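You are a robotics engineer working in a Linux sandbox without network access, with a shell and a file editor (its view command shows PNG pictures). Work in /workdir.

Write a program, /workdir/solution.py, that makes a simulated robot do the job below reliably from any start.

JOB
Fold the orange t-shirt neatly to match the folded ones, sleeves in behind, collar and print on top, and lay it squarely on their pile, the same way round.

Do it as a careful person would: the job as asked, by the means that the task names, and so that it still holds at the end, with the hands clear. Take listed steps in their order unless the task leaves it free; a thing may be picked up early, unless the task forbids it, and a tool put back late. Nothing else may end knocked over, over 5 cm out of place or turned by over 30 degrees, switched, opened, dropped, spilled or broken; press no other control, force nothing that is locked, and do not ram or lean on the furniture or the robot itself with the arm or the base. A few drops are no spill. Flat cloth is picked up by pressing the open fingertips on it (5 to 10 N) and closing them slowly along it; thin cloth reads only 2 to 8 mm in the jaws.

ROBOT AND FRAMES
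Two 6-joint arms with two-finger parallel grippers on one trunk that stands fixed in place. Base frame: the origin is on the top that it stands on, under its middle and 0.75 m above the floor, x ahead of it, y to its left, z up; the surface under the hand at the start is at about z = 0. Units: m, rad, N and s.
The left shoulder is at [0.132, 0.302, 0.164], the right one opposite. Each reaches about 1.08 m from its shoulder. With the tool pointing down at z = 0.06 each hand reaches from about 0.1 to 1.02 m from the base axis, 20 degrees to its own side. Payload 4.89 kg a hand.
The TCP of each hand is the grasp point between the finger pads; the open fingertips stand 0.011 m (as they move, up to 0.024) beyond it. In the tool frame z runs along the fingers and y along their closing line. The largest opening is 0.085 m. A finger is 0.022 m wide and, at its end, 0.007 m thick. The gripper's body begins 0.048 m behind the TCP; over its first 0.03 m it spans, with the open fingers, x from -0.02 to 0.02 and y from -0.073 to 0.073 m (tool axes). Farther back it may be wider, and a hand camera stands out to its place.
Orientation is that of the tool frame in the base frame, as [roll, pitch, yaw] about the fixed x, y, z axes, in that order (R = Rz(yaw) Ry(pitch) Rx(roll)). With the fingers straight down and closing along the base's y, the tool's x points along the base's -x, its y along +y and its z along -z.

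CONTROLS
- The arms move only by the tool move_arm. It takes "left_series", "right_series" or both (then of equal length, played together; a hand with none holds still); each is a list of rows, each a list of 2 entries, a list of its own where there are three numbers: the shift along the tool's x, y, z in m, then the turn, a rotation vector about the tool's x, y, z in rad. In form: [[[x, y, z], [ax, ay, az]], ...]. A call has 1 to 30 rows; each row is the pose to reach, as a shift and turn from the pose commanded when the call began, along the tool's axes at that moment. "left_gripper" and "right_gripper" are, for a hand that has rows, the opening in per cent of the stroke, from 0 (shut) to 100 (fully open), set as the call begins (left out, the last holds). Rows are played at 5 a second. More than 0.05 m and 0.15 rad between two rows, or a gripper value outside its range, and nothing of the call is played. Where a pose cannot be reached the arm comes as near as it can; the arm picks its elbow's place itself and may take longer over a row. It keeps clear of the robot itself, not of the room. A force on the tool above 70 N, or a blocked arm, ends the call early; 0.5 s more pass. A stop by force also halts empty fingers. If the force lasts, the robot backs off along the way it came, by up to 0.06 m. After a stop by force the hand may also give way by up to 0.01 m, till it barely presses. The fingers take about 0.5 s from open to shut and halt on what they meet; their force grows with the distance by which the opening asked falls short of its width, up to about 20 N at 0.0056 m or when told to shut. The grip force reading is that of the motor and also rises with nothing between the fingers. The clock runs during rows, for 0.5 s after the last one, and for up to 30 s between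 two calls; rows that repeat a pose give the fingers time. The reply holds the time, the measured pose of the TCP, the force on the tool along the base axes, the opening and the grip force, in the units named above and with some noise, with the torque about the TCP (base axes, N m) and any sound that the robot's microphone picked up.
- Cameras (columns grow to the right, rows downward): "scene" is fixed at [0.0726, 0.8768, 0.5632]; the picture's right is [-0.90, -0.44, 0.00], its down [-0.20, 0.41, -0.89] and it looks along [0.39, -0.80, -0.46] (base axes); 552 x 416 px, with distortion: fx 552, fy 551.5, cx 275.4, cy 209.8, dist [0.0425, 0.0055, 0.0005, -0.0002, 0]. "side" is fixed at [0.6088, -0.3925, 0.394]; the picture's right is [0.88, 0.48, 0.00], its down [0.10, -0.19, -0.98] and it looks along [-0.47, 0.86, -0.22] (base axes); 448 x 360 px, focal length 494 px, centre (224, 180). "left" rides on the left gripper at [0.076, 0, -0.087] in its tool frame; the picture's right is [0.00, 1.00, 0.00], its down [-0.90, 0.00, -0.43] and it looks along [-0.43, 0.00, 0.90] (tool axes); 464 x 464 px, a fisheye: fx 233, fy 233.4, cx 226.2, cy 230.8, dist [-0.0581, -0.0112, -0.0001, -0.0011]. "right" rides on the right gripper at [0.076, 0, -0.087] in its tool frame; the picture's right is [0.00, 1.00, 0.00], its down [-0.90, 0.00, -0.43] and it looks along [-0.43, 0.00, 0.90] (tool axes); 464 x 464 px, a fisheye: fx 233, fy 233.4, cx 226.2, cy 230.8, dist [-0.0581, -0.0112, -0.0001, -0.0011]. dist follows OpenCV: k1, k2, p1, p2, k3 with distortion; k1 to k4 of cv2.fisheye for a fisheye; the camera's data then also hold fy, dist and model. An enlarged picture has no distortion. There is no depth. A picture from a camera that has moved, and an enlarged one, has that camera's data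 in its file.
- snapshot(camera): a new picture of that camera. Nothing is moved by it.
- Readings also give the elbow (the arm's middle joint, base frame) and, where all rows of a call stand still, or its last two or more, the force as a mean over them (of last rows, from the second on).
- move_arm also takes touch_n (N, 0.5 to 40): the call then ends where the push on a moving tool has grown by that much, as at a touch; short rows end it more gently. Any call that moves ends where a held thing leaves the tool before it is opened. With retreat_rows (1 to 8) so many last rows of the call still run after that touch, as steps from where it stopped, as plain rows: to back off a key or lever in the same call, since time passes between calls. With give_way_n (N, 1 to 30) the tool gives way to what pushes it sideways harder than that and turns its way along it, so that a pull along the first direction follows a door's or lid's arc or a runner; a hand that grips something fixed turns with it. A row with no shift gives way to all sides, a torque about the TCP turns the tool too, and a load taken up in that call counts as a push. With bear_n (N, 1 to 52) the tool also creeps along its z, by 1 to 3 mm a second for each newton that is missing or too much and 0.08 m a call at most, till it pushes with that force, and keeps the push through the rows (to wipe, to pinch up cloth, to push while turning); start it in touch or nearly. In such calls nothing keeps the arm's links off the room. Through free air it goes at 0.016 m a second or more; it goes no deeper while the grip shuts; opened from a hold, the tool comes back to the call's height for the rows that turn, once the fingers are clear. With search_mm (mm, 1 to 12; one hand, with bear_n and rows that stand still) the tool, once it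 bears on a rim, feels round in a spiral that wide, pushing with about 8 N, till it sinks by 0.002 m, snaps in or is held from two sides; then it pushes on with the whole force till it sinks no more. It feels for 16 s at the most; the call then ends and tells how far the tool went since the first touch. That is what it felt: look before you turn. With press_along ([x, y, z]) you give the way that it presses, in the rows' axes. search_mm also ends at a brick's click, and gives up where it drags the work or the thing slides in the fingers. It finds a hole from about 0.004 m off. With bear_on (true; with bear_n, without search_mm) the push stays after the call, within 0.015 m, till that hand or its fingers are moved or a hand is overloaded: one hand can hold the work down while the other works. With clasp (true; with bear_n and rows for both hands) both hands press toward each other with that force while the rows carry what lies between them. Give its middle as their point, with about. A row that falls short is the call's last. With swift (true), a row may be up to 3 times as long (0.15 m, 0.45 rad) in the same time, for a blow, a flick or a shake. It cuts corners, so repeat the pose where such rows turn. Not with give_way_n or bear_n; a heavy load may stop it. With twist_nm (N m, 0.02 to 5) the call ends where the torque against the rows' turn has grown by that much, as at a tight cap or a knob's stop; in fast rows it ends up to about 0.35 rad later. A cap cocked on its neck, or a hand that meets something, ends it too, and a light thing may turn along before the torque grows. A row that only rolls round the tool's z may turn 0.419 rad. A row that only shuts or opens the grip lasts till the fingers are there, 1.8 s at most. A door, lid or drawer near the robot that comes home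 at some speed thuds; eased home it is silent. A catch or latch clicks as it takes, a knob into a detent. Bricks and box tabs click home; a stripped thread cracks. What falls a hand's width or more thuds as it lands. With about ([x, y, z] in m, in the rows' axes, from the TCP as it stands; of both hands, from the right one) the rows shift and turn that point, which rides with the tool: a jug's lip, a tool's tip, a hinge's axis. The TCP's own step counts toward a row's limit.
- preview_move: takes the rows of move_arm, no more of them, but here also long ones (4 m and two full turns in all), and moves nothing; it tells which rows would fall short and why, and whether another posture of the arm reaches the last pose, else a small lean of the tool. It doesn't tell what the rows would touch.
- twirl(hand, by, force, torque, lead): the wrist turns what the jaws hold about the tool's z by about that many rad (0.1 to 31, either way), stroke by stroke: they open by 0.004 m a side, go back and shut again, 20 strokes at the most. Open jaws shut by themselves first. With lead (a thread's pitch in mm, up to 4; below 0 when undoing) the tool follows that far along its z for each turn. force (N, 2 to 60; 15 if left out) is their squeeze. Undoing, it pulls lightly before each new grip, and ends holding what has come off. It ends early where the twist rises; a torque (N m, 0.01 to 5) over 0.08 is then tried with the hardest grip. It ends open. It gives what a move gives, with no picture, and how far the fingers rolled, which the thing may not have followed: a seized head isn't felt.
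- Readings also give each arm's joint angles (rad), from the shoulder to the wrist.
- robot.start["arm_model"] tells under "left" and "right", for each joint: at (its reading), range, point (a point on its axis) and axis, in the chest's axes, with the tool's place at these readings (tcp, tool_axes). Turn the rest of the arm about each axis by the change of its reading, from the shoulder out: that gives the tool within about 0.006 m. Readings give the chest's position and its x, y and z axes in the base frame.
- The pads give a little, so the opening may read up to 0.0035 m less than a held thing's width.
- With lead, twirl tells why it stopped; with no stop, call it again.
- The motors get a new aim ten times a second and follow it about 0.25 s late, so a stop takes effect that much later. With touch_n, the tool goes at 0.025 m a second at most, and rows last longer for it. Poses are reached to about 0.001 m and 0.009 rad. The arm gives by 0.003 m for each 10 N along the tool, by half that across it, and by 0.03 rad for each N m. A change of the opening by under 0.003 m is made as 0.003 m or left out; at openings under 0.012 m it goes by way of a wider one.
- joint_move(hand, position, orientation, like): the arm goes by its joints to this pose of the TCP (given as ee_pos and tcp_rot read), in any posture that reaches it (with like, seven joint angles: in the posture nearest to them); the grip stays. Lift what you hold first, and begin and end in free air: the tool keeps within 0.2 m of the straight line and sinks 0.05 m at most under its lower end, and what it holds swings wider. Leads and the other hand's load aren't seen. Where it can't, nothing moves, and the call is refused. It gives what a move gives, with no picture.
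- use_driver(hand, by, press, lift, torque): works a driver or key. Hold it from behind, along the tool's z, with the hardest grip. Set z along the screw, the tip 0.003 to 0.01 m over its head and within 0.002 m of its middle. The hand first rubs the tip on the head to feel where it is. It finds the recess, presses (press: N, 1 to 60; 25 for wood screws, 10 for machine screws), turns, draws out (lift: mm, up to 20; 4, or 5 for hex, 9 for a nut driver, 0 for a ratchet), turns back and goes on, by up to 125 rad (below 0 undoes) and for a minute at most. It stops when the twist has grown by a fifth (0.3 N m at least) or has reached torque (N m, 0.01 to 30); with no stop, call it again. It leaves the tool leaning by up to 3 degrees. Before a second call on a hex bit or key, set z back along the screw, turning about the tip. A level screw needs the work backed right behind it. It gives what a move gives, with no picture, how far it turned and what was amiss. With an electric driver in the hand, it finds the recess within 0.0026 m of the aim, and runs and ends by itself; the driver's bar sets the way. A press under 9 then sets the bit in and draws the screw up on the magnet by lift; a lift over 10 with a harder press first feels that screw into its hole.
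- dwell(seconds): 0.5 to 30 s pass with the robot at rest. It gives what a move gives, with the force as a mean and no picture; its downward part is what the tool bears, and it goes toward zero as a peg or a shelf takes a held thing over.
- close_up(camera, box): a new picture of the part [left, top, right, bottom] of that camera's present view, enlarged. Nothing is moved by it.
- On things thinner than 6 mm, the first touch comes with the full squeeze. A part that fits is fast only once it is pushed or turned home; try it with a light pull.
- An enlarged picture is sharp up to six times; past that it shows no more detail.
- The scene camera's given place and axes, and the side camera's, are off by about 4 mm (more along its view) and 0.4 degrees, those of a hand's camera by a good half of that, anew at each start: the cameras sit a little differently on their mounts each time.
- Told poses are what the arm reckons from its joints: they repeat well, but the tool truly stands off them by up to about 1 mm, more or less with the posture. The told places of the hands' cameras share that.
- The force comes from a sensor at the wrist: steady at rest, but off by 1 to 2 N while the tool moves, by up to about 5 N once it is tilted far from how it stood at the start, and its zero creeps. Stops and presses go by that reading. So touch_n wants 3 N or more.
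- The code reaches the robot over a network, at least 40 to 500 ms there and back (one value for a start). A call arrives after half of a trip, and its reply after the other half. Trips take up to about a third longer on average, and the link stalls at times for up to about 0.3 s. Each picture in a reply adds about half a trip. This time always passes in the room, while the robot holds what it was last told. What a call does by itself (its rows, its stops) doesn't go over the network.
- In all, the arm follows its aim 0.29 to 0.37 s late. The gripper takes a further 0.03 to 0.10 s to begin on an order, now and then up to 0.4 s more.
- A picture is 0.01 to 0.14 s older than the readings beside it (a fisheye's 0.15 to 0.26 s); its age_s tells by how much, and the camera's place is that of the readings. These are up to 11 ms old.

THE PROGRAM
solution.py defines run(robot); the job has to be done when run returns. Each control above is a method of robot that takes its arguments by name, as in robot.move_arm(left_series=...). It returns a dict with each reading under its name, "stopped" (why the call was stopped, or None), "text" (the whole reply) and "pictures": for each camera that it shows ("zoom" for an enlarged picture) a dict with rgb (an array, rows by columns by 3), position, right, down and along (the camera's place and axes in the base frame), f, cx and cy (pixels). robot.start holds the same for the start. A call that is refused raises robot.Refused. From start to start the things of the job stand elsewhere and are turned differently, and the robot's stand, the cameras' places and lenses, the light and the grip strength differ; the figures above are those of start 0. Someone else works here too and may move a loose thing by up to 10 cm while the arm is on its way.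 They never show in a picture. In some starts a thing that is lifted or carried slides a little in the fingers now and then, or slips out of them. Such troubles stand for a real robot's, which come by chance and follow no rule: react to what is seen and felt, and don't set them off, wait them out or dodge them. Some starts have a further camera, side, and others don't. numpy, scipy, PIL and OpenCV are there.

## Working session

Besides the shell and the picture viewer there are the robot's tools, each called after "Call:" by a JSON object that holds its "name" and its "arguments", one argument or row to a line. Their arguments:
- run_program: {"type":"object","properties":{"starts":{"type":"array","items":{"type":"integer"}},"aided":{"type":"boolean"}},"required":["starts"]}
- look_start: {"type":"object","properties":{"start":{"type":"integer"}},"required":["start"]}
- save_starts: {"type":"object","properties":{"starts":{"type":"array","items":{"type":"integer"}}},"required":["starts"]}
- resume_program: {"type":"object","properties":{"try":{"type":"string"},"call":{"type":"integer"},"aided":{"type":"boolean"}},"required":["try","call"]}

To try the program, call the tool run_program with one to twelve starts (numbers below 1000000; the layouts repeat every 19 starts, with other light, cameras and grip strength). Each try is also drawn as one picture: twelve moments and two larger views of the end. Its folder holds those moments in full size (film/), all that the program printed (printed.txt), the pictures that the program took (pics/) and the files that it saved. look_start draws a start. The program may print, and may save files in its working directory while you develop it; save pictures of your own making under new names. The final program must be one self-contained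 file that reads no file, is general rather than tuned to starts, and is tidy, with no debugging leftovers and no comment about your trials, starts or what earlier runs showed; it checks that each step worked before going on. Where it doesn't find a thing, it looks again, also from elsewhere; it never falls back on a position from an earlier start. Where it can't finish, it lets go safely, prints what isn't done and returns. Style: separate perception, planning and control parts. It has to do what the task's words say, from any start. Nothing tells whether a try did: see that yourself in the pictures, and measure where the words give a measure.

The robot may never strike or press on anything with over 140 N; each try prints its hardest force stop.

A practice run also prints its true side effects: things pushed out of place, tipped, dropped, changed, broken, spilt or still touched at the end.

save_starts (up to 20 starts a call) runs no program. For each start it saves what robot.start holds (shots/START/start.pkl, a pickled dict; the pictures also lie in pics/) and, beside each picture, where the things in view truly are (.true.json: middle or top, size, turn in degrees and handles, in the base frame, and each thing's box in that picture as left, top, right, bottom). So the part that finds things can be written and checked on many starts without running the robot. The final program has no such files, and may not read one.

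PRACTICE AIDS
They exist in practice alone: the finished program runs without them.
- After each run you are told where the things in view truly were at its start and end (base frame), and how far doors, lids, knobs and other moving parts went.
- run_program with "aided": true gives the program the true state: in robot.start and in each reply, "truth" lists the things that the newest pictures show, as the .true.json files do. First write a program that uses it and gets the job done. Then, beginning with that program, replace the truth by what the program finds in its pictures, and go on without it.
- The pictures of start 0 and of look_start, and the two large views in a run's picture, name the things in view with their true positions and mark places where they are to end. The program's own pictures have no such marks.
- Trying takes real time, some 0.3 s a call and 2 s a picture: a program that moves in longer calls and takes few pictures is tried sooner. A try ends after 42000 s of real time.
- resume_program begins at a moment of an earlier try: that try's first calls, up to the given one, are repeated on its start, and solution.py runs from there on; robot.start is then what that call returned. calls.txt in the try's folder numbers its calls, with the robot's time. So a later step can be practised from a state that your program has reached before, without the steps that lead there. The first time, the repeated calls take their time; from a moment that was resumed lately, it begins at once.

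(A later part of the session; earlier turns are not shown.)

```bash
cd /workdir; cat src/2_planning.py
```

```text
# ======================================================================================================
# Planning
# ======================================================================================================

LEAST_GAP, WANTED_GAP = 0.006, 0.04
ROW_SHIFT, ROW_TURN = 0.046, 0.145
TRAVEL_HEIGHT, STANDBY_HEIGHT, PINCH_HEIGHT = 0.16, 0.42, 0.026
LEANS = 0.1 * np.array([pair for pair in itertools.product(range(-5, 6), repeat=2) if np.hypot(*pair) < 5.2])
TRAILER, HANDOVER = 0.135, 0.33


@dataclass
class Room:
    """The table, the pile and a map of the distance from other things."""

    table: Table
    pile: Packet
    clutter: np.ndarray

    def free(self, points):
        """How far these places on the table are from the robot's feet and from other things."""
        post = [post_gap(np.insert(points, 2, z, axis=-1)) for z in (0.0, 0.095)]
        feet = [length(points - SHOULDER[hand][:2]) - BALL_RADII[0] for hand in HANDS]
        return np.min(post + feet + [sample(self.clutter, points)], axis=0)

    def off_pile(self, points):
        return box_distance(self.pile.frame.to_local(points), self.pile.size)


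@dataclass
class Move:
    """What is to be done with the cloth. Each option has one track of poses for every place to be pinched, and
    costs by the reluctance more than the one before it. The openings are those for taking and for letting go."""

    options: list
    opening: float
    release: float
    reluctance: float = 0.5
    stretch: bool = False
    undo_on_slip: bool = False


@dataclass
class Carry:
    """A move given to the hands. Their paths run from above the cloth onto it, and end with two poses off it."""

    paths: dict
    standby: dict
    cost: float
    gap: float


def grid(along, across):
    return np.array(list(itertools.product(along, across)), float)


def around(place, margin):
    return place + grid((-margin, margin), (-margin, margin))


def search(cost, guesses, spread, rounds=7, count=150):
    """The cheapest of many candidates that are scattered ever more closely round the best ones so far."""
    random, best = np.random.default_rng(0), np.asarray(guesses, float)
    for scale in np.geomspace(1.0, 0.12, rounds):
        parents = best[random.integers(len(best), size=count)]
        candidates = np.concatenate([best, parents + scale * np.asarray(spread) * random.normal(size=parents.shape)])
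        costs = cost(candidates)
        best = candidates[np.argsort(costs)[:8]]
    return best[0], costs.min()


def subdivide(knots, rows=1):
    """Poses between these knots, at most so many rows of a call apart."""
    knots = np.asarray(knots, float)
    steps = np.diff(knots, axis=0)
    sizes = np.maximum(length(steps[..., :3]) / ROW_SHIFT, (np.abs(steps[..., 3]) + length(steps[..., 4:])) / ROW_TURN)
    counts = np.ceil(sizes.reshape(len(steps), -1).max(-1) / rows + 1e-9).astype(int)
    return np.concatenate([knots[:1]] + [np.linspace(a, b, n + 1)[1:] for a, b, n in zip(knots, knots[1:], counts)])


def lifted(pose, height):
    return np.array([*pose[:2], max(pose[2], height), *pose[3:]])


def swing_to(hand, place):
    return heading(place - SHOULDER[hand][:2])


# ---------------------------------------- Room for the arms -------------------------------------------

def crowding(gap):
    return 300 * shortfall(gap, WANTED_GAP) ** 2 + 1e4 * shortfall(gap, WANTED_GAP / 2) ** 2


def arm_gap(hand, poses, table):
    """An arm's balls, and its least gap to the post, the window, its own links and its joints' limits."""
    balls, slack = arm_balls(hand, poses)
    arm = balls[..., ARM_BALLS, :]
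    around = np.minimum(post_gap(arm) - BERTH_RADII[ARM_BALLS], table.window_gap(arm) - BALL_RADII[ARM_BALLS]).min(-1)
    own = ball_gap(balls[..., WRIST_BALLS, :], BERTH_RADII[WRIST_BALLS] + 0.007, balls[..., NEAR_BALLS, :], BERTH_RADII[NEAR_BALLS])
    return balls, np.min([slack, around, own], axis=0)


def arms_apart(balls, other_balls):
    return ball_gap(balls, BERTH_RADII, other_balls, BERTH_RADII)


def both_gaps(poses, table):
    """The gaps of each arm and between them, for poses whose last axis but one runs over the hands."""
    (left, left_gap), (right, right_gap) = (arm_gap(hand, poses[..., i, :], table) for i, hand in enumerate(HANDS))
    return np.array([left_gap, right_gap, arms_apart(left, right)])


def plan_transit(start, goal, table):
    """Paths for both empty hands that stay above the cloth and clear of everything."""
    start, goal = (np.array([poses[hand] for hand in HANDS]) for poses in (start, {**start, **goal}))
    first, last = (np.array([lifted(pose, TRAVEL_HEIGHT) for pose in poses]) for poses in (start, goal))
    straight = np.linspace(first, last, 4)

    def cost(detours):
        knots = straight + np.pad(detours, ((0, 0), (1, 1), (0, 0), (0, 0)))
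        poses = np.concatenate([np.linspace(knots[:, i], knots[:, i + 1], 6, axis=1)[:, 1:] for i in range(3)], axis=1)
        steps = np.diff(knots, axis=1)
        way = (length(steps[..., :3]) + 0.25 * length(steps[..., 3:])).sum((1, 2))
        awkward = 100 * shortfall(knots[..., 2], TRAVEL_HEIGHT) + 10 * shortfall(0.6, length(knots[..., 4:]))
        return crowding(both_gaps(poses, table)).sum((0, 2)) + 0.5 * way + awkward[:, 1:3].sum((1, 2))

    detour = np.zeros((2, 2, 6))
    wanted = min(both_gaps(np.array([start, goal]), table).min(), WANTED_GAP) - 0.012
    for spread in (0.0, 0.5, 1.0, 1.5):
        if spread:
            detour = search(cost, [detour], spread * np.array([0.08, 0.08, 0.08, 0.3, 0.15, 0.15]), count=60)[0]
        knots = [start, first, *(straight[1:3] + detour), last, goal] if spread else [start, first, last, goal]
        rows = subdivide([knots[0]] + [b for a, b in zip(knots, knots[1:]) if b is goal or np.abs(b - a).max() > 0])
        if both_gaps(rows, table).min() > wanted:
            break
    paths = dict(zip(HANDS, rows.swapaxes(0, 1)))
    for hand, path in paths.items():
        off_window = (table.window_gap(arm_balls(hand, path)[0]) - BALL_RADII)[:, ARM_BALLS].min(-1)
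        if off_window.min() < min(off_window[0] - 0.005, 0.0):
            raise Trouble("there is no free way for the arms")
    return paths


def camera_of(poses):
    axes = tool_axes(poses)
    return poses[..., :3] + axes @ CAMERA_PLACE, axes


def plan_standby(hand, pose, other_poses, table, watched=None):
    """A pose for the idle hand, out of the other's way and out of its sight of the watched points."""
    other_balls = arm_balls(OTHER[hand], other_poses)[0]

    def cost(poses):
        balls, gap = arm_gap(hand, poses, table)
        apart = arms_apart(balls[:, None], other_balls).min(-1) - 0.03
        beside = length(poses[:, None, :2] - other_poses[:, :2]).min(-1)
        total = crowding(gap - 0.01) + crowding(apart) + 10 * shortfall(beside, 0.28) ** 2
        if watched is not None:
            total += 10 * hidden(camera_of(other_poses)[0], watched, balls, BALL_RADII + 0.01).mean(-1)
        astray = shortfall(table.inside(poses[:, :2]), -0.15) + shortfall(poses[:, 0], 0.1)
        return total + 5 * astray + 0.2 * length(poses[:, :2] - pose[:2]) + 0.05 * np.abs(poses[:, 3] - pose[3])

    places = [pose[:2]] + [SHOULDER[hand][:2] + 0.4 * unit(angle) for angle in np.linspace(-1.2, 1.2, 7)]
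    guesses = [(*place, STANDBY_HEIGHT, pose[3], 0, 0) for place in places]
    return search(cost, guesses, (0.08, 0.08, 0, 0.6, 0, 0), rounds=4, count=60)[0]


def plan_view(places, poses, table, tried=()):
    """The hand that sees all these places best, and poses for it and the other. Tried poses are avoided."""
    points, middle = np.insert(places, 2, 0.0, axis=-1), (places.min(0) + places.max(0)) / 2

    def cost(hand, views):
        (camera, axes), (balls, gap) = camera_of(views), arm_gap(hand, views, table)
        rays = (points - camera[:, None]) @ axes
        off_axis = np.arccos(rays @ CAMERA_AXIS / length(rays) / length(CAMERA_AXIS))
        cut_off = shortfall(FIELD_OF_VIEW - 0.07, off_axis) + shortfall(0.5, np.arctan2(-rays[..., 0], rays[..., 2]))
        behind = hidden(camera, points, balls[:, :WRIST_BALLS.start], BALL_RADII[:WRIST_BALLS.start] + 0.008)
        behind |= hidden(camera, points, POST_BALLS[::2, :3], POST_BALLS[::2, 3] + 0.008)
        slant = length(camera[:, :2] - middle) / camera[:, 2]
        way = length(views[:, :3] - poses[hand][:3]) + 0.25 * np.abs(views[:, 3] - poses[hand][3])
        repeated = sum(shortfall(length(views[:, :2] - pose[:2]), 0.15) for pose in tried)
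        return (crowding(gap - 0.01) + 8 * cut_off.max(-1) + 6 * behind.mean(-1) + 3 * slant ** 2 + 8 * repeated
                + 3 * (camera[:, 2] - 0.4) ** 2 + 10 * shortfall(views[:, 2], 0.26) + 0.15 * way
                + 0.4 * (views[:, 4:] ** 2).sum(-1))

    choices = []
    for hand in HANDS:
        yaws = swing_to(hand, middle) + np.linspace(-2.4, 2.4, 13)
        guesses = [(*(middle + CAMERA_PLACE[0] * unit(yaw)), 0.38, yaw, 0, 0) for yaw in yaws]
        view, total = search(lambda views: cost(hand, views), guesses, (0.06, 0.06, 0.05, 0.3, 0.15, 0.15), count=200)
        choices.append((total, hand, view))
    _, hand, view = min(choices)
    return hand, {hand: view, OTHER[hand]: plan_standby(OTHER[hand], poses[OTHER[hand]], view[None], table, points)}


class Leaning:
    """The ways in which a hand may lean along a track. At the pinch both fingertips have to touch."""

    def __init__(self, hand, track, table, pinch=None):
        self.poses = np.repeat(track[:, None], len(LEANS), axis=1)
        self.poses[..., 4:] += turned(LEANS, track[:, None, 3])
        self.balls, self.gaps = arm_gap(hand, self.poses, table)
        self.costs = crowding(self.gaps) + (LEANS ** 2).sum(-1) + 10 * shortfall(0.65, length(self.poses[..., 4:]))
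        if pinch is None:
            self.costs[0, LEANS.any(-1)] = np.inf
        else:
            self.costs[pinch] += np.where(LEANS[:, 1] == 0, 3 * LEANS[:, 0] ** 2, np.inf)

    def best(self, other_balls=None):
        """The cheapest run of leans beside the other arm: its poses, balls, cost and least gap."""
        apart = np.ones_like(self.gaps) if other_balls is None else arms_apart(self.balls, other_balls[:, None])
        costs, changes = self.costs + crowding(apart), 3 * ((LEANS[:, None] - LEANS) ** 2).sum(-1)
        totals = [costs[0]]
        for cost in costs[1:]:
            totals.append(cost + (totals[-1] + changes).min(-1))
        picks = [np.argmin(totals[-1])]
        for total in totals[-2::-1]:
            picks.insert(0, np.argmin(total + changes[picks[0]]))
        run = np.arange(len(picks)), picks
        return self.poses[run], self.balls[run], totals[-1].min(), min(self.gaps[run].min(), apart[run].min())


def lean_together(leanings):
    """A carry by one hand or by two that lean in turn to make room for each other."""
    runs = {hand: leaning.best() for hand, leaning in leanings.items()}
    if len(runs) == 2 and arms_apart(runs["left"][1], runs["right"][1]).min() < WANTED_GAP:
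        for hand in HANDS * 2:
            runs[hand] = leanings[hand].best(runs[OTHER[hand]][1])
    paths, _, costs, gaps = zip(*runs.values())
    return Carry(dict(zip(runs, paths)), {}, sum(costs), min(gaps))


def with_leaving(track):
    """A track with two more poses that draw the opened fingers forward and up out of the cloth."""
    last = track[-1]
    forward = unit(heading(last - track[-2]))
    out = last + (*(0.02 * forward), 0.04, 0, 0, 0)
    return np.vstack([track, out, lifted(out, out[2] + 0.06) * (1, 1, 1, 1, 0.5, 0.5)])


def carries_of(tracks, table):
    """Every way to share these tracks among the hands and to turn the hands on them."""
    leanings = {}
    for (index, track), hand in itertools.product(enumerate(tracks), HANDS):
        track = with_leaving(np.vstack([track[0] + (0, 0, 0.09, 0, 0, 0), track]))
        roll = np.mean(swing_to(hand, track[:, :2]) - track[:, 3]) / np.pi
        turns = [(0, 0, 0, np.pi * halves, 0, 0) for halves in (np.floor(roll), np.floor(roll) + 1)]
        leanings[index, hand] = [Leaning(hand, track + turn, table, pinch=1) for turn in turns]
    return [lean_together(dict(zip(hands, choice))) for hands in itertools.permutations(HANDS, len(tracks))
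            for choice in itertools.product(*(leanings[key] for key in enumerate(hands)))]


def plan_carry(move, poses, table):
    """The option, the hands and their turns with which a move has the most room."""
    carries = []
    for rank, tracks in enumerate(move.options):
        for carry in carries_of(tracks, table):
            carry.cost += move.reluctance * rank + sum(0.03 * abs(path[0, 3] - poses[hand][3]) for hand, path in carry.paths.items())
            carries.append(carry)
        if min(carry.cost for carry in carries) < move.reluctance * (rank + 1) + 1:
            break
    carries = [carry for carry in carries if carry.gap > LEAST_GAP]
    if not carries:
        raise Trouble("the arms have no room to handle the shirt where it lies")
    carry = min(carries, key=lambda carry: carry.cost)
    for hand in set(HANDS) - set(carry.paths):
        carry.standby[hand] = plan_standby(hand, poses[hand], carry.paths[OTHER[hand]][::2], table)
    return carry


def narrowed(paths, apart, table):
    """These paths of both hands, drawn together wherever they are farther apart than given."""
    middle, half = (paths["left"] + paths["right"]) / 2, (paths["left"] - paths["right"]) / 2
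    half[:, :2] *= np.minimum(apart / 2 / length(half[:, :2]), 1.0)[:, None]
    return lean_together({hand: Leaning(hand, middle + SIDE[hand] * half, table) for hand in HANDS}).paths


# ---------------------------------------- What the cloth is to do -------------------------------------

def plan_lane(room):
    """Where the shirt is to be spread: a frame at its hem, pointing to its collar and on toward the pile."""
    pile = room.pile.frame
    entry = pile.to_base((0.25, 0.0))

    def cost(lanes):
        def at(along, across):
            return lanes[:, None, :2] + turned(grid(along, across), lanes[:, None, 2])

        swept = np.hstack([at(np.linspace(0.0, 0.37, 7), np.linspace(-0.21, 0.21, 7)), at((0.44,), np.linspace(-0.14, 0.14, 5))])
        spans = np.hstack([length(at((0.0, 0.2, 0.42), (0.0,)) - SHOULDER[hand][:2]) for hand in HANDS])
        margins = (room.table.inside(at((0.0, 0.4), (-HEM_HALF, HEM_HALF))),
                   room.table.inside(at((0.27, 0.38), (-SLEEVE_END, SLEEVE_END)), sill=0.06),
                   room.free(swept) + 0.01, room.off_pile(swept), spans - 0.2, 0.84 - spans)
        least = np.array([margin.min(-1) for margin in margins])
        cramped = (400 * shortfall(least, 0.05) ** 2 + 5000 * shortfall(least, 0.015) ** 2).sum(0)
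        onward = heading(entry - at((0.215,), (0.0,))[:, 0])
        bends = wrap(onward - lanes[:, 2]) ** 2 + wrap(pile.angle + np.pi - onward) ** 2
        return cramped + 0.4 * bends - 2.5 * np.minimum(np.abs(np.cos(lanes[:, 2])), 0.6)

    def folding_cost(lane):
        moves = [plan_half_fold(grid((0.42,), (SHOULDER_PINCH, -SHOULDER_PINCH)), lane)] + [
            plan_side_fold([(0.012, side * HEM_HALF), (SLEEVE_MIDDLE, side * SLEEVE_END)], lane, side, room.table) for side in (1, -1)]
        return sum(min(carry.cost for tracks in move.options[:2] for carry in carries_of(tracks, room.table)) for move in moves)

    places = grid(np.arange(0.1, 0.75, 0.03), np.arange(-0.5, 0.5, 0.03))
    found = [search(cost, np.insert(places, 2, angle, axis=1), (0.02, 0.02, 0.03)) for angle in np.radians(np.arange(-180, 180, 10))]
    lanes = [(total, Frame(lane[:2], lane[2])) for lane, total in sorted(found, key=lambda pair: pair[1])[:8]]
    return min(lanes, key=lambda pair: pair[0] + 0.6 * folding_cost(pair[1]))[1]


def plan_draw_out(heap, lane, depth):
    """Lift the heap by its middle and drag it along the lane, with the side of its cuff to the right."""
    middle, cuff = find_cuff(heap)
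    turn = wrap(lane.angle - cuff + 0.84)
    way = [lane.pose(along, 0.0, z, QUARTER) for along, z in ((0.11, 0.36), (0.1, 0.29), (0.38, 0.06))]
    yaws = lane.angle + QUARTER - np.array([turn, turn - np.copysign(2 * np.pi, turn)])
    return Move([[subdivide([(*middle, depth, yaw, 0, 0), (*middle, 0.22, yaw, 0, 0), *way], rows=2)] for yaw in yaws], STROKE, 0.07)


def pair_tracks(left, right, lane, way, yaw):
    """Tracks for two pinches that are lifted and then carried abreast in the lane. Each knot of the way has
    the place of their middle, along and across, their height and their distance from it."""
    start, half = Frame((left + right) / 2, heading(right - left) + QUARTER), length(right - left) / 2
    angle = start.angle + wrap(lane.angle - start.angle)
    knots = [(*start.to_base((along, 0.0)), z, start.angle, half, 0) for along, z in ((0.0, PINCH_HEIGHT), (0.03, 0.11))]
    knots += [(*lane.to_base((along, across)), z, angle, apart, 0) for along, across, z, apart in way]
    x, y, z, angle, half, zero = subdivide(knots, rows=2).T
    return [np.stack([x - side * half * np.sin(angle), y + side * half * np.cos(angle), z, angle + yaw, zero, zero], -1)
            for side in (1, -1)]


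def plan_corner_lift(corners, cloth, lane):
    """Lift the cloth by two corners, stretch it, and drag it along the lane so that its other side is up."""
    left, right = (corner + 0.018 * unit(heading(cloth.centre - corner)) for corner in corners)
    way = ((0.12, 0.48, length(right - left) / 2 + 0.015), (0.12, 0.48, 0.21), (0.0, 0.46, 0.21), (0.02, 0.41, 0.21),
           (0.22, 0.2, 0.19), (0.36, 0.06, 0.15))
    ways = [[(along, skew * (0.26 - along), z, half) for along, z, half in way] for skew in (0.0, 0.25, -0.25)]
    return Move([pair_tracks(left, right, lane, way, QUARTER) for way in ways], 0.05, 0.04, stretch=True)


def plan_hem_lift(hem, lane):
    """Lift the shirt by the ends of its hem till it hangs free, and lay it down along the lane."""
    frame, half = Frame(hem.mean(0), heading(hem[1] - hem[0]) + QUARTER), length(hem[1] - hem[0]) / 2
    left, right = frame.to_base(grid((0.008,), (half - 0.018, 0.018 - half)))
    way = ((0.3, 0.42), (0.37, 0.57), (0.43, 0.56), (0.408, 0.44), (0.048, 0.06), (0.008, 0.032))
    return Move([pair_tracks(left, right, lane, [(along, 0.0, z, HEM_HALF - 0.018) for along, z in way], 0.0)], 0.04, 0.03)


def fold_track(first, last, yaw, rise, landing, rows):
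    """An arc from one place to another on which the wrist comes to lead the fingers."""
    turn = np.linspace(0, np.pi, rows + 1)[:, None]
    share = (1 - np.cos(turn)) / 2
    z = PINCH_HEIGHT + share * (landing - PINCH_HEIGHT) + rise * np.sin(turn)
    return np.hstack([first + share * (last - first), z, yaw + 0 * z, 0.47 * turn / np.pi * unit(heading(last - first))])


def plan_side_fold(edges, frame, side, table):
    """Fold one side over its fold line by these places on its edge, given in the shirt's frame."""
    choices = []
    for along, across in edges:
        flap = side * across - 0.011 - FOLD_LINE
        first, last = frame.to_base([(along, side * (FOLD_LINE + flap)), (along, side * (FOLD_LINE - flap))])
        yaws = (0.0, QUARTER) if table.inside(first) > 0.015 else (QUARTER,)
        choices.append([fold_track(first, last, frame.angle + yaw, 0.8 * max(flap, 0.02), 0.036, 10) for yaw in yaws])
    return Move(list(itertools.product(*choices)), 0.035, 0.03)


def plan_half_fold(shoulders, frame):
    """Bring the shoulders, given in the shirt's frame, over onto the hem."""
    ends = [frame.to_base([(along - 0.008, across), (BODY_LENGTH + 0.003 - along, across)]) for along, across in shoulders]
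    return Move([[fold_track(first, last, frame.angle + yaw, 0.17, 0.045, 18) for (first, last), yaw in zip(ends, yaws)]
                 for yaws in QUARTER + grid(*[(0.0, 0.35, -0.35)] * 2)], 0.04, 0.05, undo_on_slip=True)


def tow_course(packet, room):
    """Places and headings for a hand that draws the packet by its fold onto the pile. The packet follows like a
    trailer and skids sideways as little as it can."""
    pile = room.pile
    first, start = packet.frame.angle + np.pi, packet.frame.to_base((0.008 - packet.size[0] / 2, 0.0))
    last, goal = first + wrap(pile.frame.angle - packet.frame.angle), pile.frame.to_base((0.02 - pile.size[0] / 2, 0.0))
    shares, body = np.linspace(0, 1, 31), grid((-0.02, -0.11, -0.21), (-0.09, 0.09))

    def course(numbers):
        angles = np.interp(shares, np.linspace(0, 1, len(numbers) + 1), [first, *numbers[1:], last])
        rolled = np.cumsum(unit((angles[1:] + angles[:-1]) / 2), axis=0) * numbers[0] / (len(shares) - 1)
        places = start + np.vstack([(0, 0), rolled]) + TRAILER * (unit(angles) - unit(first))
        return places + np.outer(shares, goal - places[-1]), angles, goal - places[-1]

    def faults(numbers):
        places, angles, skid = course(numbers)
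        outline, remaining = places[:, None] + turned(body, angles[:, None]), length(places - goal)
        lined_up = np.interp(remaining, (0.1, 0.22, 0.36), (1.0, 0.5, 0.0))
        margins = (room.free(outline) - 0.015, room.table.inside(outline) - 0.01, room.free(places)[:, None] - 0.1,
                   room.off_pile(outline) * np.interp(remaining, (0.35, 0.45), (0.0, 1.0))[:, None])
        return np.concatenate([60 * skid, 2 * np.diff(angles) / np.sqrt(numbers[0]), [numbers[0]],
                               5 * lined_up * (angles - last), *(25 * shortfall(margin, 0.0).ravel() for margin in margins)])

    direct, across = length(goal - start), first + wrap(heading(pile.frame.to_base((0.3, 0.0)) - start) - first)
    guess = [direct, *np.interp(np.arange(1, 10), (0, 3, 6, 10), (first, across if direct > 0.45 else first, last, last))]
    limits = [0.5 * direct] + [-np.inf] * 9, [1.6 * direct] + [np.inf] * 9
    return course(optimize.least_squares(faults, guess, bounds=limits, max_nfev=60).x)[:2]


def plan_tow(packet, room):
    """Slide the packet along the table and up onto the pile. Where that is cramped for one hand, stop short of
    the pile for the other to take over."""
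    places, angles = tow_course(packet, room)
    way = np.concatenate([[0], np.cumsum(length(np.diff(places, axis=0)))])
    options = []
    for end in [way[-1]] + [way[-1] - HANDOVER] * int(way[-1] > HANDOVER + 0.15):
        steps = np.linspace(0, end, round(end / 0.03) + 1)
        x, y, yaw = (np.interp(steps, way, values) for values in (*places.T, angles + QUARTER))
        z = np.interp(way[-1] - steps, (0.0, 0.04, 0.12, 0.235, 0.32), (0.085, 0.105, 0.12, 0.115, 0.045))
        options.append([np.stack([x, y, np.minimum(z, PINCH_HEIGHT + 0.9 * steps), yaw, 0 * z, 0 * z], axis=-1)])
    return Move(options, 0.05, 0.05, reluctance=3.5)
```

```bash
cd /workdir; cat src/3_control.py; cat dev/v2.py; cat dev/wrap.py; cat dev/base.py; cat build.sh
```

```text
# ======================================================================================================
# Control
# ======================================================================================================

EMPTY, WELL_FILLED, PINCH_FORCE, TAUT_FORCE = 0.0005, 0.0013, 6.0, 3.0
LOOKING_OPENING = 0.05
SLIPPED, TOUCHED = "left the tool", "as much as was asked"


def part(paths, rows):
    return {hand: path[rows] for hand, path in paths.items()}


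def raised(poses, by):
    return {hand: pose + (0, 0, by, 0, 0, 0) for hand, pose in poses.items()}


class Arms:
    """Both arms and their grippers, moved through poses in the base frame."""

    def __init__(self, robot):
        self.robot, self.reading = robot, robot.start
        self.poses = {hand: self.measured(hand) for hand in HANDS}

    def measured(self, hand):
        axes = Rotation.from_euler("xyz", self.reading[f"{hand}_tcp_rot"]).as_matrix()
        lean = np.arccos(np.clip(-axes[2, 2], -1, 1)) * unit(heading(-axes[:, 2]))
        upright = FINGERS_DOWN @ tool_axes(np.array([0, 0, 0, 0, *lean])).T @ axes
        joints = self.reading[f"{hand}_joint angles"]
        roughly = SIDE[hand] * (joints[6] - joints[0])
        return np.array([*self.reading[f"{hand}_ee_pos"], roughly + wrap(heading(-upright[:, 0]) - roughly), *lean])

    def opening(self, hand):
        return self.reading[f"{hand}_opening"]

    def push(self, hand):
        return self.reading[f"{hand}_force"][2]

    def view(self, hand, level):
        picture = self.robot.snapshot(camera=hand)["pictures"][hand]
        return View(picture, [arm_balls(arm, self.poses[arm], self.opening(arm))[0] for arm in HANDS], level)

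    def play(self, paths, opening, manner):
        """One call through as many of these rows as it takes. Returns how many were played."""
        series = {}
        for hand, rows in paths.items():
            axes = tool_axes(self.poses[hand])
            turns = Rotation.from_matrix(axes.T @ tool_axes(rows)).as_rotvec()
            series[hand] = np.stack([(rows[:, :3] - self.poses[hand][:3]) @ axes, turns], axis=1)
        jumps = np.max([length(np.diff(rows[:, 1], axis=0)) for rows in series.values()], axis=0) > 0.149
        count = min(1 + np.argmax([*jumps, True]), 30)
        call = {f"{hand}_series": rows[:count].tolist() for hand, rows in series.items()}
        if opening is not None:
            call |= {f"{hand}_gripper": 100 * opening / STROKE for hand in paths}
        self.reading = self.robot.move_arm(**call, **manner)
        measured = {hand: self.measured(hand) for hand in paths}
        if self.reading["stopped"]:
            count = 1 + np.argmin(sum(length(paths[hand][:count] - measured[hand]) for hand in paths))
        for hand, rows in paths.items():
            pose, error = rows[count - 1].copy(), measured[hand] - rows[count - 1]
            if self.reading["stopped"] or "bear_n" in manner or length(error[:3]) > 0.004:
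                pose[:3] = measured[hand][:3]
            if length(error[3:]) > 0.02:
                pose[3:] = measured[hand][3:]
            self.poses[hand] = pose
        if self.reading["stopped"] and not any(reason in self.reading["stopped"] for reason in (SLIPPED, TOUCHED)):
            raise Trouble("a hand was stopped on its way")
        return count

    def follow(self, paths, opening=None, **manner):
        """Moves the hands through their knots. Returns None, or what is left of the paths after a stop."""
        hands, knots = list(paths), np.stack([np.atleast_2d(path) for path in paths.values()], axis=1)
        while len(knots):
            knots = subdivide([[self.poses[hand] for hand in hands], *knots])[1:]
            count = self.play(dict(zip(hands, knots.swapaxes(0, 1))), opening, manner)
            if self.reading["stopped"]:
                return dict(zip(hands, knots[min(count, len(knots) - 1):].swapaxes(0, 1)))
            knots, opening = knots[count:], None
        return None

    def hold(self, hands, opening=None, **manner):
        self.follow({hand: self.poses[hand] for hand in hands}, opening, **manner)

    def travel(self, goal, table, opening):
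        """Takes the empty hands to these poses and lets them come to rest."""
        for _ in range(2):
            paths = plan_transit(self.poses, goal, table)
            self.follow({hand: np.vstack([path[1:], path[-1]]) for hand, path in paths.items()}, opening)
            if all(length(self.poses[hand][:3] - pose[:3]) < 0.02 for hand, pose in goal.items()):
                return
            for hand in HANDS:
                away = unit(heading(self.poses[hand] - self.poses[OTHER[hand]]))
                self.follow({hand: self.poses[hand] + (*(0.04 * away), 0.02, 0, 0, 0)})
        raise Trouble("a hand could not get to its place")

    def pinch(self, poses, opening, force):
        """Presses the open fingertips on flat cloth and closes them along it."""
        unloaded = {hand: self.push(hand) for hand in poses}
        heights = {hand: fingertip_reach(opening, length(pose[4:])) + 0.002 for hand, pose in poses.items()}
        self.follow({hand: [(*pose[:2], heights[hand] + above, *pose[3:]) for above in (0.012, 0.0)]
                     for hand, pose in poses.items()}, opening)
        light = [hand for hand in poses if self.push(hand) - unloaded[hand] < force / 2]
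        if light:
            self.hold(light, bear_n=force)
        self.follow(raised({hand: self.poses[hand] for hand in poses}, 0.002), 0.0)

    def holding(self, hands):
        return [hand for hand in hands if EMPTY < self.opening(hand) < 0.03]

    def grasp(self, poses, opening):
        """Takes the cloth at these poses, a heap as it stands and flat cloth by pinching."""
        empty = poses
        for attempt, enough in enumerate((WELL_FILLED, WELL_FILLED, EMPTY)):
            if attempt:
                self.follow(raised(empty, 0.02), opening)
            if min(pose[2] for pose in poses.values()) > 2 * PINCH_HEIGHT and attempt < 2:
                self.follow(raised(empty, -0.035 * attempt))
                self.hold(empty, 0.0)
            else:
                self.pinch(empty, min(opening, 0.05), PINCH_FORCE + 2 * attempt)
            empty = {hand: pose for hand, pose in poses.items() if self.opening(hand) < enough}
            if not empty:
                return
        self.hold(poses, opening)
        self.follow(raised(poses, 0.09))
        raise Missed("the fingers came up empty")

    def convey(self, paths, all_hands=False):
        """Carries the cloth along these paths for as long as one hand has it, or all hands where that is asked.
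        Returns whether every hand has kept it."""
        rest, kept = self.follow(paths), True
        while rest is not None:
            if all_hands or not self.holding(paths):
                return False
            rest, kept = self.follow(rest), False
        return kept and len(self.holding(paths)) == len(paths)

    def stretch(self, paths, table):
        """Lifts the cloth and draws the hands apart till it is taut. Returns the rest of the paths for that width."""
        apart = length((paths["left"] - paths["right"])[:, :2])
        top, widest = np.argmax(paths["left"][:, 2]), np.argmax(apart > apart.max() - 1e-6)
        if self.convey(part(paths, slice(top + 1))) and widest > top:
            self.follow(part(paths, slice(top + 1, widest + 1)), touch_n=TAUT_FORCE)
        taut = length((self.poses["left"] - self.poses["right"])[:2])
        return narrowed(part(paths, slice(max(top, widest), None)), max(taut - 0.02, 0.16), table)

    def carry(self, carry, move, table):
        """Takes the cloth, carries it and lets it go. Returns whether it stayed in the fingers."""
        self.grasp(part(carry.paths, 1), move.opening)
        paths = part(carry.paths, slice(2, None))
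        if move.stretch:
            paths = self.stretch(paths, table)
        kept = self.convey(part(paths, slice(-2)), move.undo_on_slip)
        if move.undo_on_slip and not kept and self.holding(paths):
            hand, path = next(iter(carry.paths.items()))
            reached = np.argmin(length(path[1:-2, :3] - self.poses[hand][:3])) + 1
            paths = {hand: with_leaving(np.vstack([self.poses[hand], path[max(reached - 1, 1):0:-1] + (0, 0, 0.004, 0, 0, 0)]))
                     for hand, path in carry.paths.items()}
            self.convey(part(paths, slice(-2)))
        if self.holding(paths):
            self.release(part(paths, slice(-2, None)), move.release)
        else:
            self.release({hand: lifted(self.poses[hand], TRAVEL_HEIGHT) for hand in paths}, move.release)
        return kept

    def release(self, way_out, opening):
        self.hold(way_out, opening)
        self.follow(way_out)

    def let_go(self):
        """Lowers whatever the hands hold onto the table, opens them and lifts them clear."""
        holding = self.holding(HANDS)
        if holding:
            with contextlib.suppress(Trouble):
                self.follow({hand: self.poses[hand] * (1, 1, 0, 1, 1, 1) + (0, 0, 0.07, 0, 0, 0) for hand in holding})
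        with contextlib.suppress(Trouble):
            self.release({hand: lifted(pose, TRAVEL_HEIGHT) for hand, pose in self.poses.items()}, LOOKING_OPENING)


# ======================================================================================================
# The job
# ======================================================================================================

LOOKOUTS = {"left": [(0.36, 0.36, 0.42, 0, 0, 0)], "right": [(0.3, 0.04, 0.42, 0, 0, 0)]}
LOOKOUT_BEHIND = {"right": [(0.22, -0.12, 0.45, 0, 0.09, 0), (0.1, -0.16, 0.46, 0, 0.26, 0)]}


class Job:
    """The steps of the job. Each looks first, and the next look checks what it did."""

    def __init__(self, robot):
        self.arms = Arms(robot)
        self.table = self.room = self.lane = self.shirt = None
        self.trust_next_look = False

    def look(self, places, level, tried=()):
        hand, poses = plan_view(places, self.arms.poses, self.table, tried)
        self.arms.travel(poses, self.table, LOOKING_OPENING)
        return self.arms.view(hand, level), poses[hand]

    def find(self, places, level, without=None):
        """The cloth nearest to these places. Where it is missing or partly hidden, it looks from elsewhere."""
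        found, tried = [], []
        for _ in range(3):
            view, pose = self.look(places, level, tried)
            middle, tried = places.mean(0), tried + [pose]
            cloths = [cloth for cloth in find_cloths(view, self.table, without) if length(cloth.centre - middle) < 0.35]
            if not cloths:
                places = middle + 1.4 * (places - middle)
                continue
            found.append(min(cloths, key=lambda cloth: length(cloth.centre - middle)))
            if found[-1].unseen < 0.02:
                break
            places = found[-1].surroundings(0.05)
        if not found:
            raise Trouble("the cloth is nowhere to be seen")
        return min(found, key=lambda cloth: cloth.unseen)

    def find_shirt(self, places, level=FLAT_LEVEL):
        self.shirt = self.find(places, level, self.room.pile)
        return self.shirt

    def find_pile(self):
        """Measures the pile anew, in case it has been shifted."""
        pile = self.room.pile
        for margin in (0.03, 0.1):
            seen = fit_packet(self.find(pile.corners(margin), PILE_LEVEL), pile.frame.angle)
            if seen is not None and length(seen.frame.origin - pile.frame.origin) < 0.15:
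                self.room.pile = seen
                return

    def overview(self):
        views = []
        for lookouts in (LOOKOUTS, LOOKOUT_BEHIND):
            self.arms.follow({hand: knots + knots[-1:] for hand, knots in lookouts.items()}, STROKE)
            views += [self.arms.view(hand, 0.0) for hand in lookouts]
        return views

    def survey(self):
        """Finds the table, the pile, the shirt and what else lies about, and picks the lane."""
        views = self.overview()
        self.table = find_table(views)
        glimpses = sorted((cloth for view in views for cloth in find_cloths(view, self.table)), key=lambda cloth: cloth.unseen)
        elsewhere = [place for place in 0.4 * unit(np.arange(8) * np.pi / 4) if self.table.inside(place) > 0]
        spots = [cloth.surroundings(0.02) for cloth in glimpses] + [around(place, 0.2) for place in elsewhere]
        pile, known = None, []
        for spot in spots:
            if (pile is None or self.shirt is None) and all(length(spot.mean(0) - cloth.centre) > 0.12 for cloth in known):
                with contextlib.suppress(Trouble):
                    known.append(self.find(spot, PILE_LEVEL))
                    packet = fit_packet(known[-1])
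                    pile, self.shirt = pile or packet, self.shirt or (None if packet else known[-1])
        if pile is None or self.shirt is None:
            raise Trouble("the pile was not found" if pile is None else "the shirt was not found")
        self.room = Room(self.table, pile, distance_from(find_clutter(views, self.table, glimpses)))
        self.lane = plan_lane(self.room)

    def perform(self, move, level=FLAT_LEVEL):
        """Makes a move, unless the shirt turns out to have been shifted. Returns whether the cloth stayed in the
        fingers, and where they let go."""
        carry = plan_carry(move, self.arms.poses, self.table)
        self.arms.travel(part(carry.paths, 0) | carry.standby, self.table, move.opening)
        hand, path = next(iter(carry.paths.items()))
        if not self.trust_next_look and has_moved(self.shirt, self.arms.view(hand, level), self.table, path[1, :2]):
            self.trust_next_look = True
            raise Missed("the shirt was shifted")
        self.trust_next_look = False
        kept = self.arms.carry(carry, move, self.table)
        return kept, np.mean([self.arms.poses[hand][:2] for hand in carry.paths], axis=0)

    def spreading_move(self, cloth):
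        if cloth.span < 0.26:
            return plan_draw_out(cloth, self.lane, 0.09), HEAP_LEVEL
        hem = find_hem(cloth)
        if hem is not None:
            return plan_hem_lift(hem, self.lane), FLAT_LEVEL
        corners = [cloth.farthest(self.lane.angle + np.pi - side * QUARTER / 2) for side in (1, -1)]
        return plan_corner_lift(corners, cloth, self.lane), FLAT_LEVEL

    def spread(self):
        """Works the shirt till it lies flat and face down. Returns its frame."""
        whole_lane = self.lane.to_base(grid((-0.02, 0.15, 0.32), (-0.23, 0.23)).tolist() + [(0.46, -0.15), (0.46, 0.15)])
        for _ in range(8):
            frame, misfit = fit_shirt(self.shirt)
            if misfit < 0.015 and not self.shirt.shows_print:
                return frame
            try:
                kept, place = self.perform(*self.spreading_move(self.shirt))
                self.find_shirt(whole_lane if kept else around(place, 0.22))
            except Missed:
                self.find_shirt(self.shirt.surroundings(0.08), HEAP_LEVEL if self.shirt.span < 0.26 else FLAT_LEVEL)
        raise Trouble("the shirt could not be spread flat")

    def fold_sides(self, frame, folded):
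        """Folds both sides and their sleeves onto the back, and whatever sticks out after that. Returns the
        shirt's frame."""
        misfit = 0.0
        for side in (1, -1, 1):
            for _ in range(3):
                edges = (overhangs if side in folded else side_edges)(self.shirt, frame, side)
                if not edges:
                    break
                with contextlib.suppress(Missed):
                    self.perform(plan_side_fold(edges, frame, side, self.table))
                    folded = {*folded, side}
                seen, misfit = fit_shirt(self.find_shirt(self.shirt.surroundings(0.02)), frame, folded)
                frame = seen if misfit < 0.03 else frame
        if misfit > 0.03 or len(folded) < 2:
            raise Trouble("the sides could not be folded in")
        return frame

    def fold(self, frame):
        """Folds the sides in and then the upper half over the lower one. Returns the packet."""
        folded = set()
        for _ in range(3):
            frame, folded = self.fold_sides(frame, folded), {1, -1}
            places = self.shirt.surroundings(0.03)
            with contextlib.suppress(Missed):
                if self.perform(plan_half_fold(shoulder_edges(self.shirt, frame), frame))[0]:
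                    places = frame.to_base(grid((-0.04, 0.26), (-0.12, 0.12)))
            packet = fit_packet(self.find_shirt(places, PACKET_LEVEL), frame.angle + np.pi)
            if packet is not None:
                return packet
            frame, misfit = fit_shirt(self.shirt, frame, folded)
            if misfit > 0.04:
                break
        raise Trouble("the shirt could not be folded in half")

    def spread_and_fold(self):
        """Begins anew from the spreading where a fold has gone wrong."""
        for _ in range(2):
            with contextlib.suppress(Trouble):
                return self.fold(self.spread())
            self.arms.let_go()
            self.find_shirt(self.shirt.surroundings(0.05))
        return self.fold(self.spread())

    def stack(self, packet):
        """Draws the packet onto the pile, in as many stages as it takes."""
        self.find_pile()
        for _ in range(5):
            move, places, angle = plan_tow(packet, self.room), packet.corners(0.08), packet.frame.angle
            with contextlib.suppress(Missed):
                kept, place = self.perform(move, PACKET_LEVEL)
                course = move.options[0][0]
                reached = course[np.argmin(length(course[:, :2] - place))]
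                if kept and length(course[-1, :2] - place) < 0.06:
                    return
                angle = reached[3] + QUARTER
                places = around(reached[:2] + PACKET_SIZE[0] / 2 * unit(angle), 0.16)
            packet = fit_packet(self.find_shirt(places, PACKET_LEVEL), angle)
            if packet is None:
                raise Trouble("the folded shirt came apart on its way to the pile")
        raise Trouble("the folded shirt could not be brought onto the pile")

    def check_stack(self):
        pile = self.room.pile
        top = fit_packet(self.find(pile.corners(0.04), STACKED_LEVEL), pile.frame.angle)
        if top is None or box_distance(pile.frame.to_local(top.corners()), pile.size).max() > 0.03:
            raise Trouble("the shirt does not lie squarely on the pile")


def run(robot):
    job = Job(robot)
    try:
        job.survey()
        job.stack(job.spread_and_fold())
        job.check_stack()
    except (Trouble, robot.Refused) as trouble:
        job.arms.let_go()
        print(f"Not done: {trouble}.")
_S=int(_os.getcwd().split('start')[-1]); _K=(_S//19)%4; _P,_R=_K%2,_K//2
_step=[None]
def plan_half_fold(shoulders, frame):
    if _job[0].lane: _p('STEP plan_half_fold P%d R%d'%(_P,_R),_r(shoulders)); _step[0]='half'
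    depth,opening,tilt=((0.012,0.04,0.12),(0.022,0.03,0.0))[_P]
    back=depth+opening/2-0.028
    ends = [frame.to_base([(along - depth, across), (BODY_LENGTH + 0.003 - along + back, across)]) for along, across in shoulders]
    def track(first,last,yaw):
        t=fold_track(first, last, frame.angle + yaw, 0.17, 0.048, 18); t[:,4:]+=np.linspace(tilt,0,len(t))[:,None]*unit(frame.angle); return t
    return Move([[track(first,last,yaw) for (first, last), yaw in zip(ends, yaws)]
                 for yaws in QUARTER + grid(*[(0.0, 0.35, -0.35)] * 2)], opening, (0.06,0.045)[_R], undo_on_slip=True)
_k=[0]
def _shots(arms,hands,name):
    _k[0]+=1
    for cam in hands:
        r=arms.robot.snapshot(camera=cam); cv2.imwrite('x%02d_%s_%s.png'%(_k[0],name,cam),r['pictures'][cam]['rgb'][:,:,::-1])
    _p('AT',name); _tr()
_pinch0=Arms.pinch
def _pinch(self,poses,opening,force):
    _pinch0(self,poses,opening,force)
    if _step[0]=='half': _shots(self,poses,'closed')
Arms.pinch=_pinch
_rel0=Arms.release
def _release(self,way_out,opening):
    if _step[0] is None: return _rel0(self,way_out,opening)
    step,_step[0]=_step[0],None
    _shots(self,way_out,step+'_before'); self.hold(way_out,opening); _shots(self,way_out,step+'_open')
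    if step=='half' and _R and all(np.ndim(p)==2 for p in way_out.values()):
        new={}
        for h,p in way_out.items():
            f=unit(heading(p[0]-self.poses[h])); a=self.poses[h]+(*(0.045*f),0.012,0,0,0); new[h]=np.array([a,(*a[:2],*p[1,2:])])
        way_out=new
    self.follow(way_out); _shots(self,way_out,step+'_left')
Arms.release=_release
_pt=plan_tow
def plan_tow(*a):
    _step[0]='tow'; return _pt(*a)


# ---- development wrapper ----
import os as _os, sys as _sys, time as _time, pickle as _pickle, traceback as _tb, functools as _ft
_log=None; _n=[0]; _truth=[None]; _marks=[]; _imgs=[]; _job=[None]; _t=[0.0]
def _p(*a): print(*a,file=_log,flush=True)
def _r(x,n=3): return np.round(np.asarray(x,float),n).tolist()
class _Proxy:
    def __init__(s,r): s._r=r; s.start=r.start; s.Refused=r.Refused
    def __getattr__(s,name):
        f=getattr(s._r,name)
        def g(**k):
            t=_time.time(); _n[0]+=1
            try: r=f(**k)
            except Exception as e: _p('#%d REFUSED'%_n[0],name,e); raise
            if r.get('truth') is not None: _truth[0]=r['truth']
            if 't' in r: _t[0]=r['t']
            if name=='move_arm':
                hs=[h for h in HANDS if h+'_series' in k]
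                extra=[l[:260] for l in r['text'].split('\n') if not l.startswith(('t:','left_','right_','chest')) and 'joints allow' not in l and not l.startswith(('stops so far','hardest press')) and l!=r['stopped']]
                _p('  #%d t=%.1f (%.0fs) n=%d'%(_n[0],r['t'],_time.time()-t,len(k[hs[0]+'_series'])),*['%s=%s'%(a,v if isinstance(v,bool) else round(v,1)) for a,v in k.items() if 'series' not in a and a!='right_gripper' or a=='right_gripper' and len(hs)==1],
                   *['%s %s o=%.4f F=%s'%(h[0],_r(r[h+'_ee_pos']),r[h+'_opening'],r[h+'_force']) for h in hs],'STOP '+r['stopped'][:110] if r['stopped'] else '',*['NOTE '+e for e in extra if e.strip()])
            return r
        return g
def _tr():
    for t in _truth[0] or []:
        if t['name']=='orange t-shirt': _p('TRUTH c',t['centre'],'own',t.get('own_corners'),'neck',t.get('neck'),'open',t.get('lies_open'),'top',t.get('top_z'))
        elif 'folded' in t['name']: _p('PILE',{k:v for k,v in t.items() if k in('centre','top_z','turn','neck','corners')})
def _px(p): return tuple(int(round(v)) for v in (np.asarray(p)-MAP_CORNER)/CELL)
def _save():
    if not _imgs: return
    im,c,label,k=_imgs[-1]; im=im.transpose(1,0,2)[::-1,::-1]; x,y=_px(c); R,C=MAP_CELLS-1-x,MAP_CELLS-1-y; r=160
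    im=np.pad(im,((r,r),(r,r),(0,0)))[R:R+2*r,C:C+2*r].copy(); cv2.putText(im,'%s #%d'%(label,k),(3,14),0,0.5,(0,255,255),1)
    cv2.imwrite('v%02d.png'%len(_imgs),im)
def _mark(P,col,rad=1):
    if _imgs:
        for p in np.atleast_2d(P): cv2.circle(_imgs[-1][0],_px(p),rad,col,-1)
        _save()
def _wrap(owner,name,after=None,before=None):
    f=getattr(owner,name) if not isinstance(owner,dict) else owner[name]
    @_ft.wraps(f)
    def g(*a,**k):
        if before: before(*a,**k)
        t=_time.process_time()
        try: r=f(*a,**k)
        except Trouble as e: _p('TROUBLE in',name,':',e); raise
        if after: after(r,_time.process_time()-t,*a,**k)
        return r
    if isinstance(owner,dict): owner[name]=g
    else: setattr(owner,name,g)
_G=globals(); _views={}
def _after_cloths(r,dt,view,*a,**k):
    for c in r: _views[id(c)]=view
    while len(_views)>12: _views.pop(next(iter(_views)))
def _after_find(c,dt,*a,**k):
    v=_views[id(c)]; im=v.rgb[:,:,::-1].astype(np.uint8).copy(); im[~v.seen]=im[~v.seen]//2+np.uint8([60,0,0])
    for p in c.outline[::3]: im[_px(p)[::-1]]=(0,255,0)
    _imgs.append((im,c.centre,_os.getcwd().split('start')[-1],_n[0])); _save()
    _p('FOUND v%02d #%d c=%s area=%.3f span=%.3f unseen=%.2f white=%d'%(len(_imgs),_n[0],_r(c.centre),c.area,c.span,c.unseen,len(c.white))); _tr()
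    j=_job[0]
    if j.room is not None: _pickle.dump((j.table.edges,j.room.pile.frame.origin,j.room.pile.frame.angle,j.room.pile.size,np.minimum(j.room.clutter,9).astype(np.float16),j.lane.origin,j.lane.angle),open('room.pkl','wb'))
def _after_fit(r,dt,cloth,guess=None,folded=()):
    _p('FIT',folded,_r(r[0].origin),round(np.degrees(r[0].angle),1),'misfit %.3f'%r[1])
    if r[1]<0.05: _mark(r[0].to_base(shirt_outline(folded)),(255,255,0),0)
def _after_packet(r,dt,*a,**k):
    _p('PACKET',r and (_r(r.frame.origin),round(float(np.degrees(r.frame.angle)),1),_r(r.size)))
    if r: _mark(r.corners(),(255,255,0),2)
def _after_carry(c,dt,*a):
    _p('CARRY cost %.1f gap %.3f cpu %.1f'%(c.cost,c.gap,dt),*['%s %s yaw %.0f lean %s'%(h[0],_r(p[1,:2]),np.degrees(p[1,3]),_r(p[1,4:],2)) for h,p in c.paths.items()])
    for h,p in c.paths.items(): _mark(p[1,:2],(255,0,255) if h=='left' else (255,0,0),3)
_wrap(_G,'find_cloths',_after_cloths); _wrap(Job,'find',_after_find); _wrap(_G,'fit_shirt',_after_fit); _wrap(_G,'fit_packet',_after_packet); _wrap(_G,'plan_carry',_after_carry)
_wrap(_G,'find_table',lambda r,dt,*a:_p('TABLE',['%.0f:%.3f%s'%(np.degrees(heading(n)),d,'w'*w) for n,d,w in r.edges]))
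_wrap(_G,'plan_lane',lambda r,dt,*a:_p('LANE',_r(r.origin),round(np.degrees(r.angle))))
_wrap(_G,'plan_view',lambda r,dt,*a:_p('  view',r[0],_r(r[1][r[0]],2),'cpu %.1f'%dt))
_wrap(_G,'plan_transit',lambda r,dt,*a:dt>0.3 and _p('  transit cpu %.1f'%dt))
_wrap(_G,'has_moved',lambda r,dt,*a:r and _p('MOVED?'))
for _name in [k for k in list(_G) if k.startswith('plan_') and k not in('plan_carry','plan_view','plan_transit','plan_lane','plan_standby')]:
    _wrap(_G,_name,before=(lambda nm:lambda *a,**k:_job[0].lane and _p('STEP',nm,'after #%d t=%.0f'%(_n[0],_t[0])))(_name))
for _name in('grasp','travel','convey'): _wrap(Arms,_name)
_init=Job.__init__
def _newinit(s,r): _init(s,r); _job[0]=s
Job.__init__=_newinit
def _restore(job,path):
    e,o,a,sz,cl,lo,la=_pickle.load(open(path,'rb')); job.table=Table(e); job.room=Room(job.table,Packet(Frame(o,a),sz),cl.astype(np.float32)); job.lane=Frame(lo,la)
_run=run
def run(robot):
    global _log
    _log=open('log.txt','w'); t=_time.time(); _p(_time.ctime())
    try: (_G.get('_resume') or _run)(_Proxy(robot))
    except Exception: _p(_tb.format_exc()); print('CRASH')
    print('%.0f s real, t=%.0f'%(_time.time()-t,_t[0]))
import sys,pickle,re,time,glob,os
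sys.path.insert(0,'/workdir/tools')
for _f in sorted(glob.glob('/workdir/src/[0-3]_*.py')): exec(open(_f).read())
from montage import montage
np.set_printoptions(precision=3,suppress=True,linewidth=170)
def load(d):
    e,o,a,sz,cl,lo,la=pickle.load(open('/workdir/runs/%s/room.pkl'%d,'rb')); return Room(Table(e),Packet(Frame(o,a),sz),cl.astype(np.float32)),Frame(lo,la)
RUN={}
for _d in sorted(glob.glob('/workdir/runs/0*_start*/room.pkl')):
    _d=_d.split('/')[-2]
    if _d[:3]>='018': RUN[int(_d.split('start')[1])%19]=_d
def room_of(i):
    e,o,a,sz,cl,hc=pickle.load(open('/workdir/dev/rooms.pkl','rb'))[i]; return Room(Table(e),Packet(Frame(o,a),sz),distance_from(cl))
poses={'left':np.array([0.36,0.36,0.42,0,0,0]),'right':np.array([0.3,0.04,0.42,0,0,0])}
def why(c,table,lim=0.018):
    B={h:arm_balls(h,p) for h,p in c.paths.items()}; out=[]
    for h,(b,sl) in B.items():
        arm=b[:,ARM_BALLS]; R=BALL_RADII[ARM_BALLS]
        for n,g in (('post',post_gap(arm)-BERTH_RADII[ARM_BALLS]),('win',table.window_gap(arm)-R),('slack',sl[:,None]),('own',ball_gap(b[:,WRIST_BALLS],BERTH_RADII[WRIST_BALLS]+0.007,b[:,NEAR_BALLS],BERTH_RADII[NEAR_BALLS])[:,None])):
            k,j=np.unravel_index(g.argmin(),g.shape)
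            if g.min()<lim: out.append('%s %s %.3f k%d/%d b%d'%(h[0],n,g.min(),k,len(g),j+7))
    if len(B)==2:
        d=length(B['left'][0][:,:,None]-B['right'][0][:,None])-BERTH_RADII[:,None]-BERTH_RADII
        if d.min()<lim: out.append('apart %.3f k%d b%d b%d'%(d.min(),*np.unravel_index(d.argmin(),d.shape)))
    return out
def packets(d):
    return [(lambda v:Packet(Frame(np.array(v[0]),np.radians(v[1])),np.array(v[2])))(eval(l[7:])) for l in open('/workdir/runs/%s/log.txt'%d) if l.startswith('PACKET (')]
def truths(d):
    return [dict(c=np.array(eval(m[1])),own=np.array(eval(m[2])),neck=np.array(eval(m[3])),top=float(m[5])) for m in re.finditer(r'TRUTH c (\[.*?\]) own (\[\[.*?\]\]) neck (\[.*?\]) open (\S+) top (\S+)',open('/workdir/runs/%s/log.txt'%d).read())]
import json, top as _top
def picture(png):
    j=json.load(open(png[:-4]+'.json')); j['rgb']=cv2.imread(png)[:,:,::-1]; return j
FAR=[np.full((len(BALL_RADII),3),9.0)]*2
def view_of(png,level):
    j=picture(png); v=View(j,FAR,level)
    R=np.array([j['right'],j['down'],j['along']]).T@np.array([(0,1,0),(-0.903,0,-0.43),(-0.43,0,0.903)]); tcp=np.array(j['position'])-R@CAMERA_PLACE
    g=np.zeros((len(BALL_RADII),3))+9; g[-len(GRIPPER):]=tcp+(GRIPPER[:,:3]+0.05*np.outer(GRIPPER[:,3],(0,1,0)))@R.T
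    return View(j,[g,FAR[0]],level)
def cloth_of(d,f,level,without=True):
    room,lane=load(d); v=view_of(f['png'],level); cs=find_cloths(v,room.table,room.pile if without else None)
    return (min(cs,key=lambda c:length(c.centre-f['c'])) if cs else None),v,room,lane
#!/bin/bash
# usage: build.sh [dev [extra file]]
cd /workdir; cat src/[0-9]_*.py > solution.py
[ "$1" = dev ] && cat dev/wrap.py $2 >> solution.py
python -c "import ast;ast.parse(open('solution.py').read())"; wc -l solution.py
```

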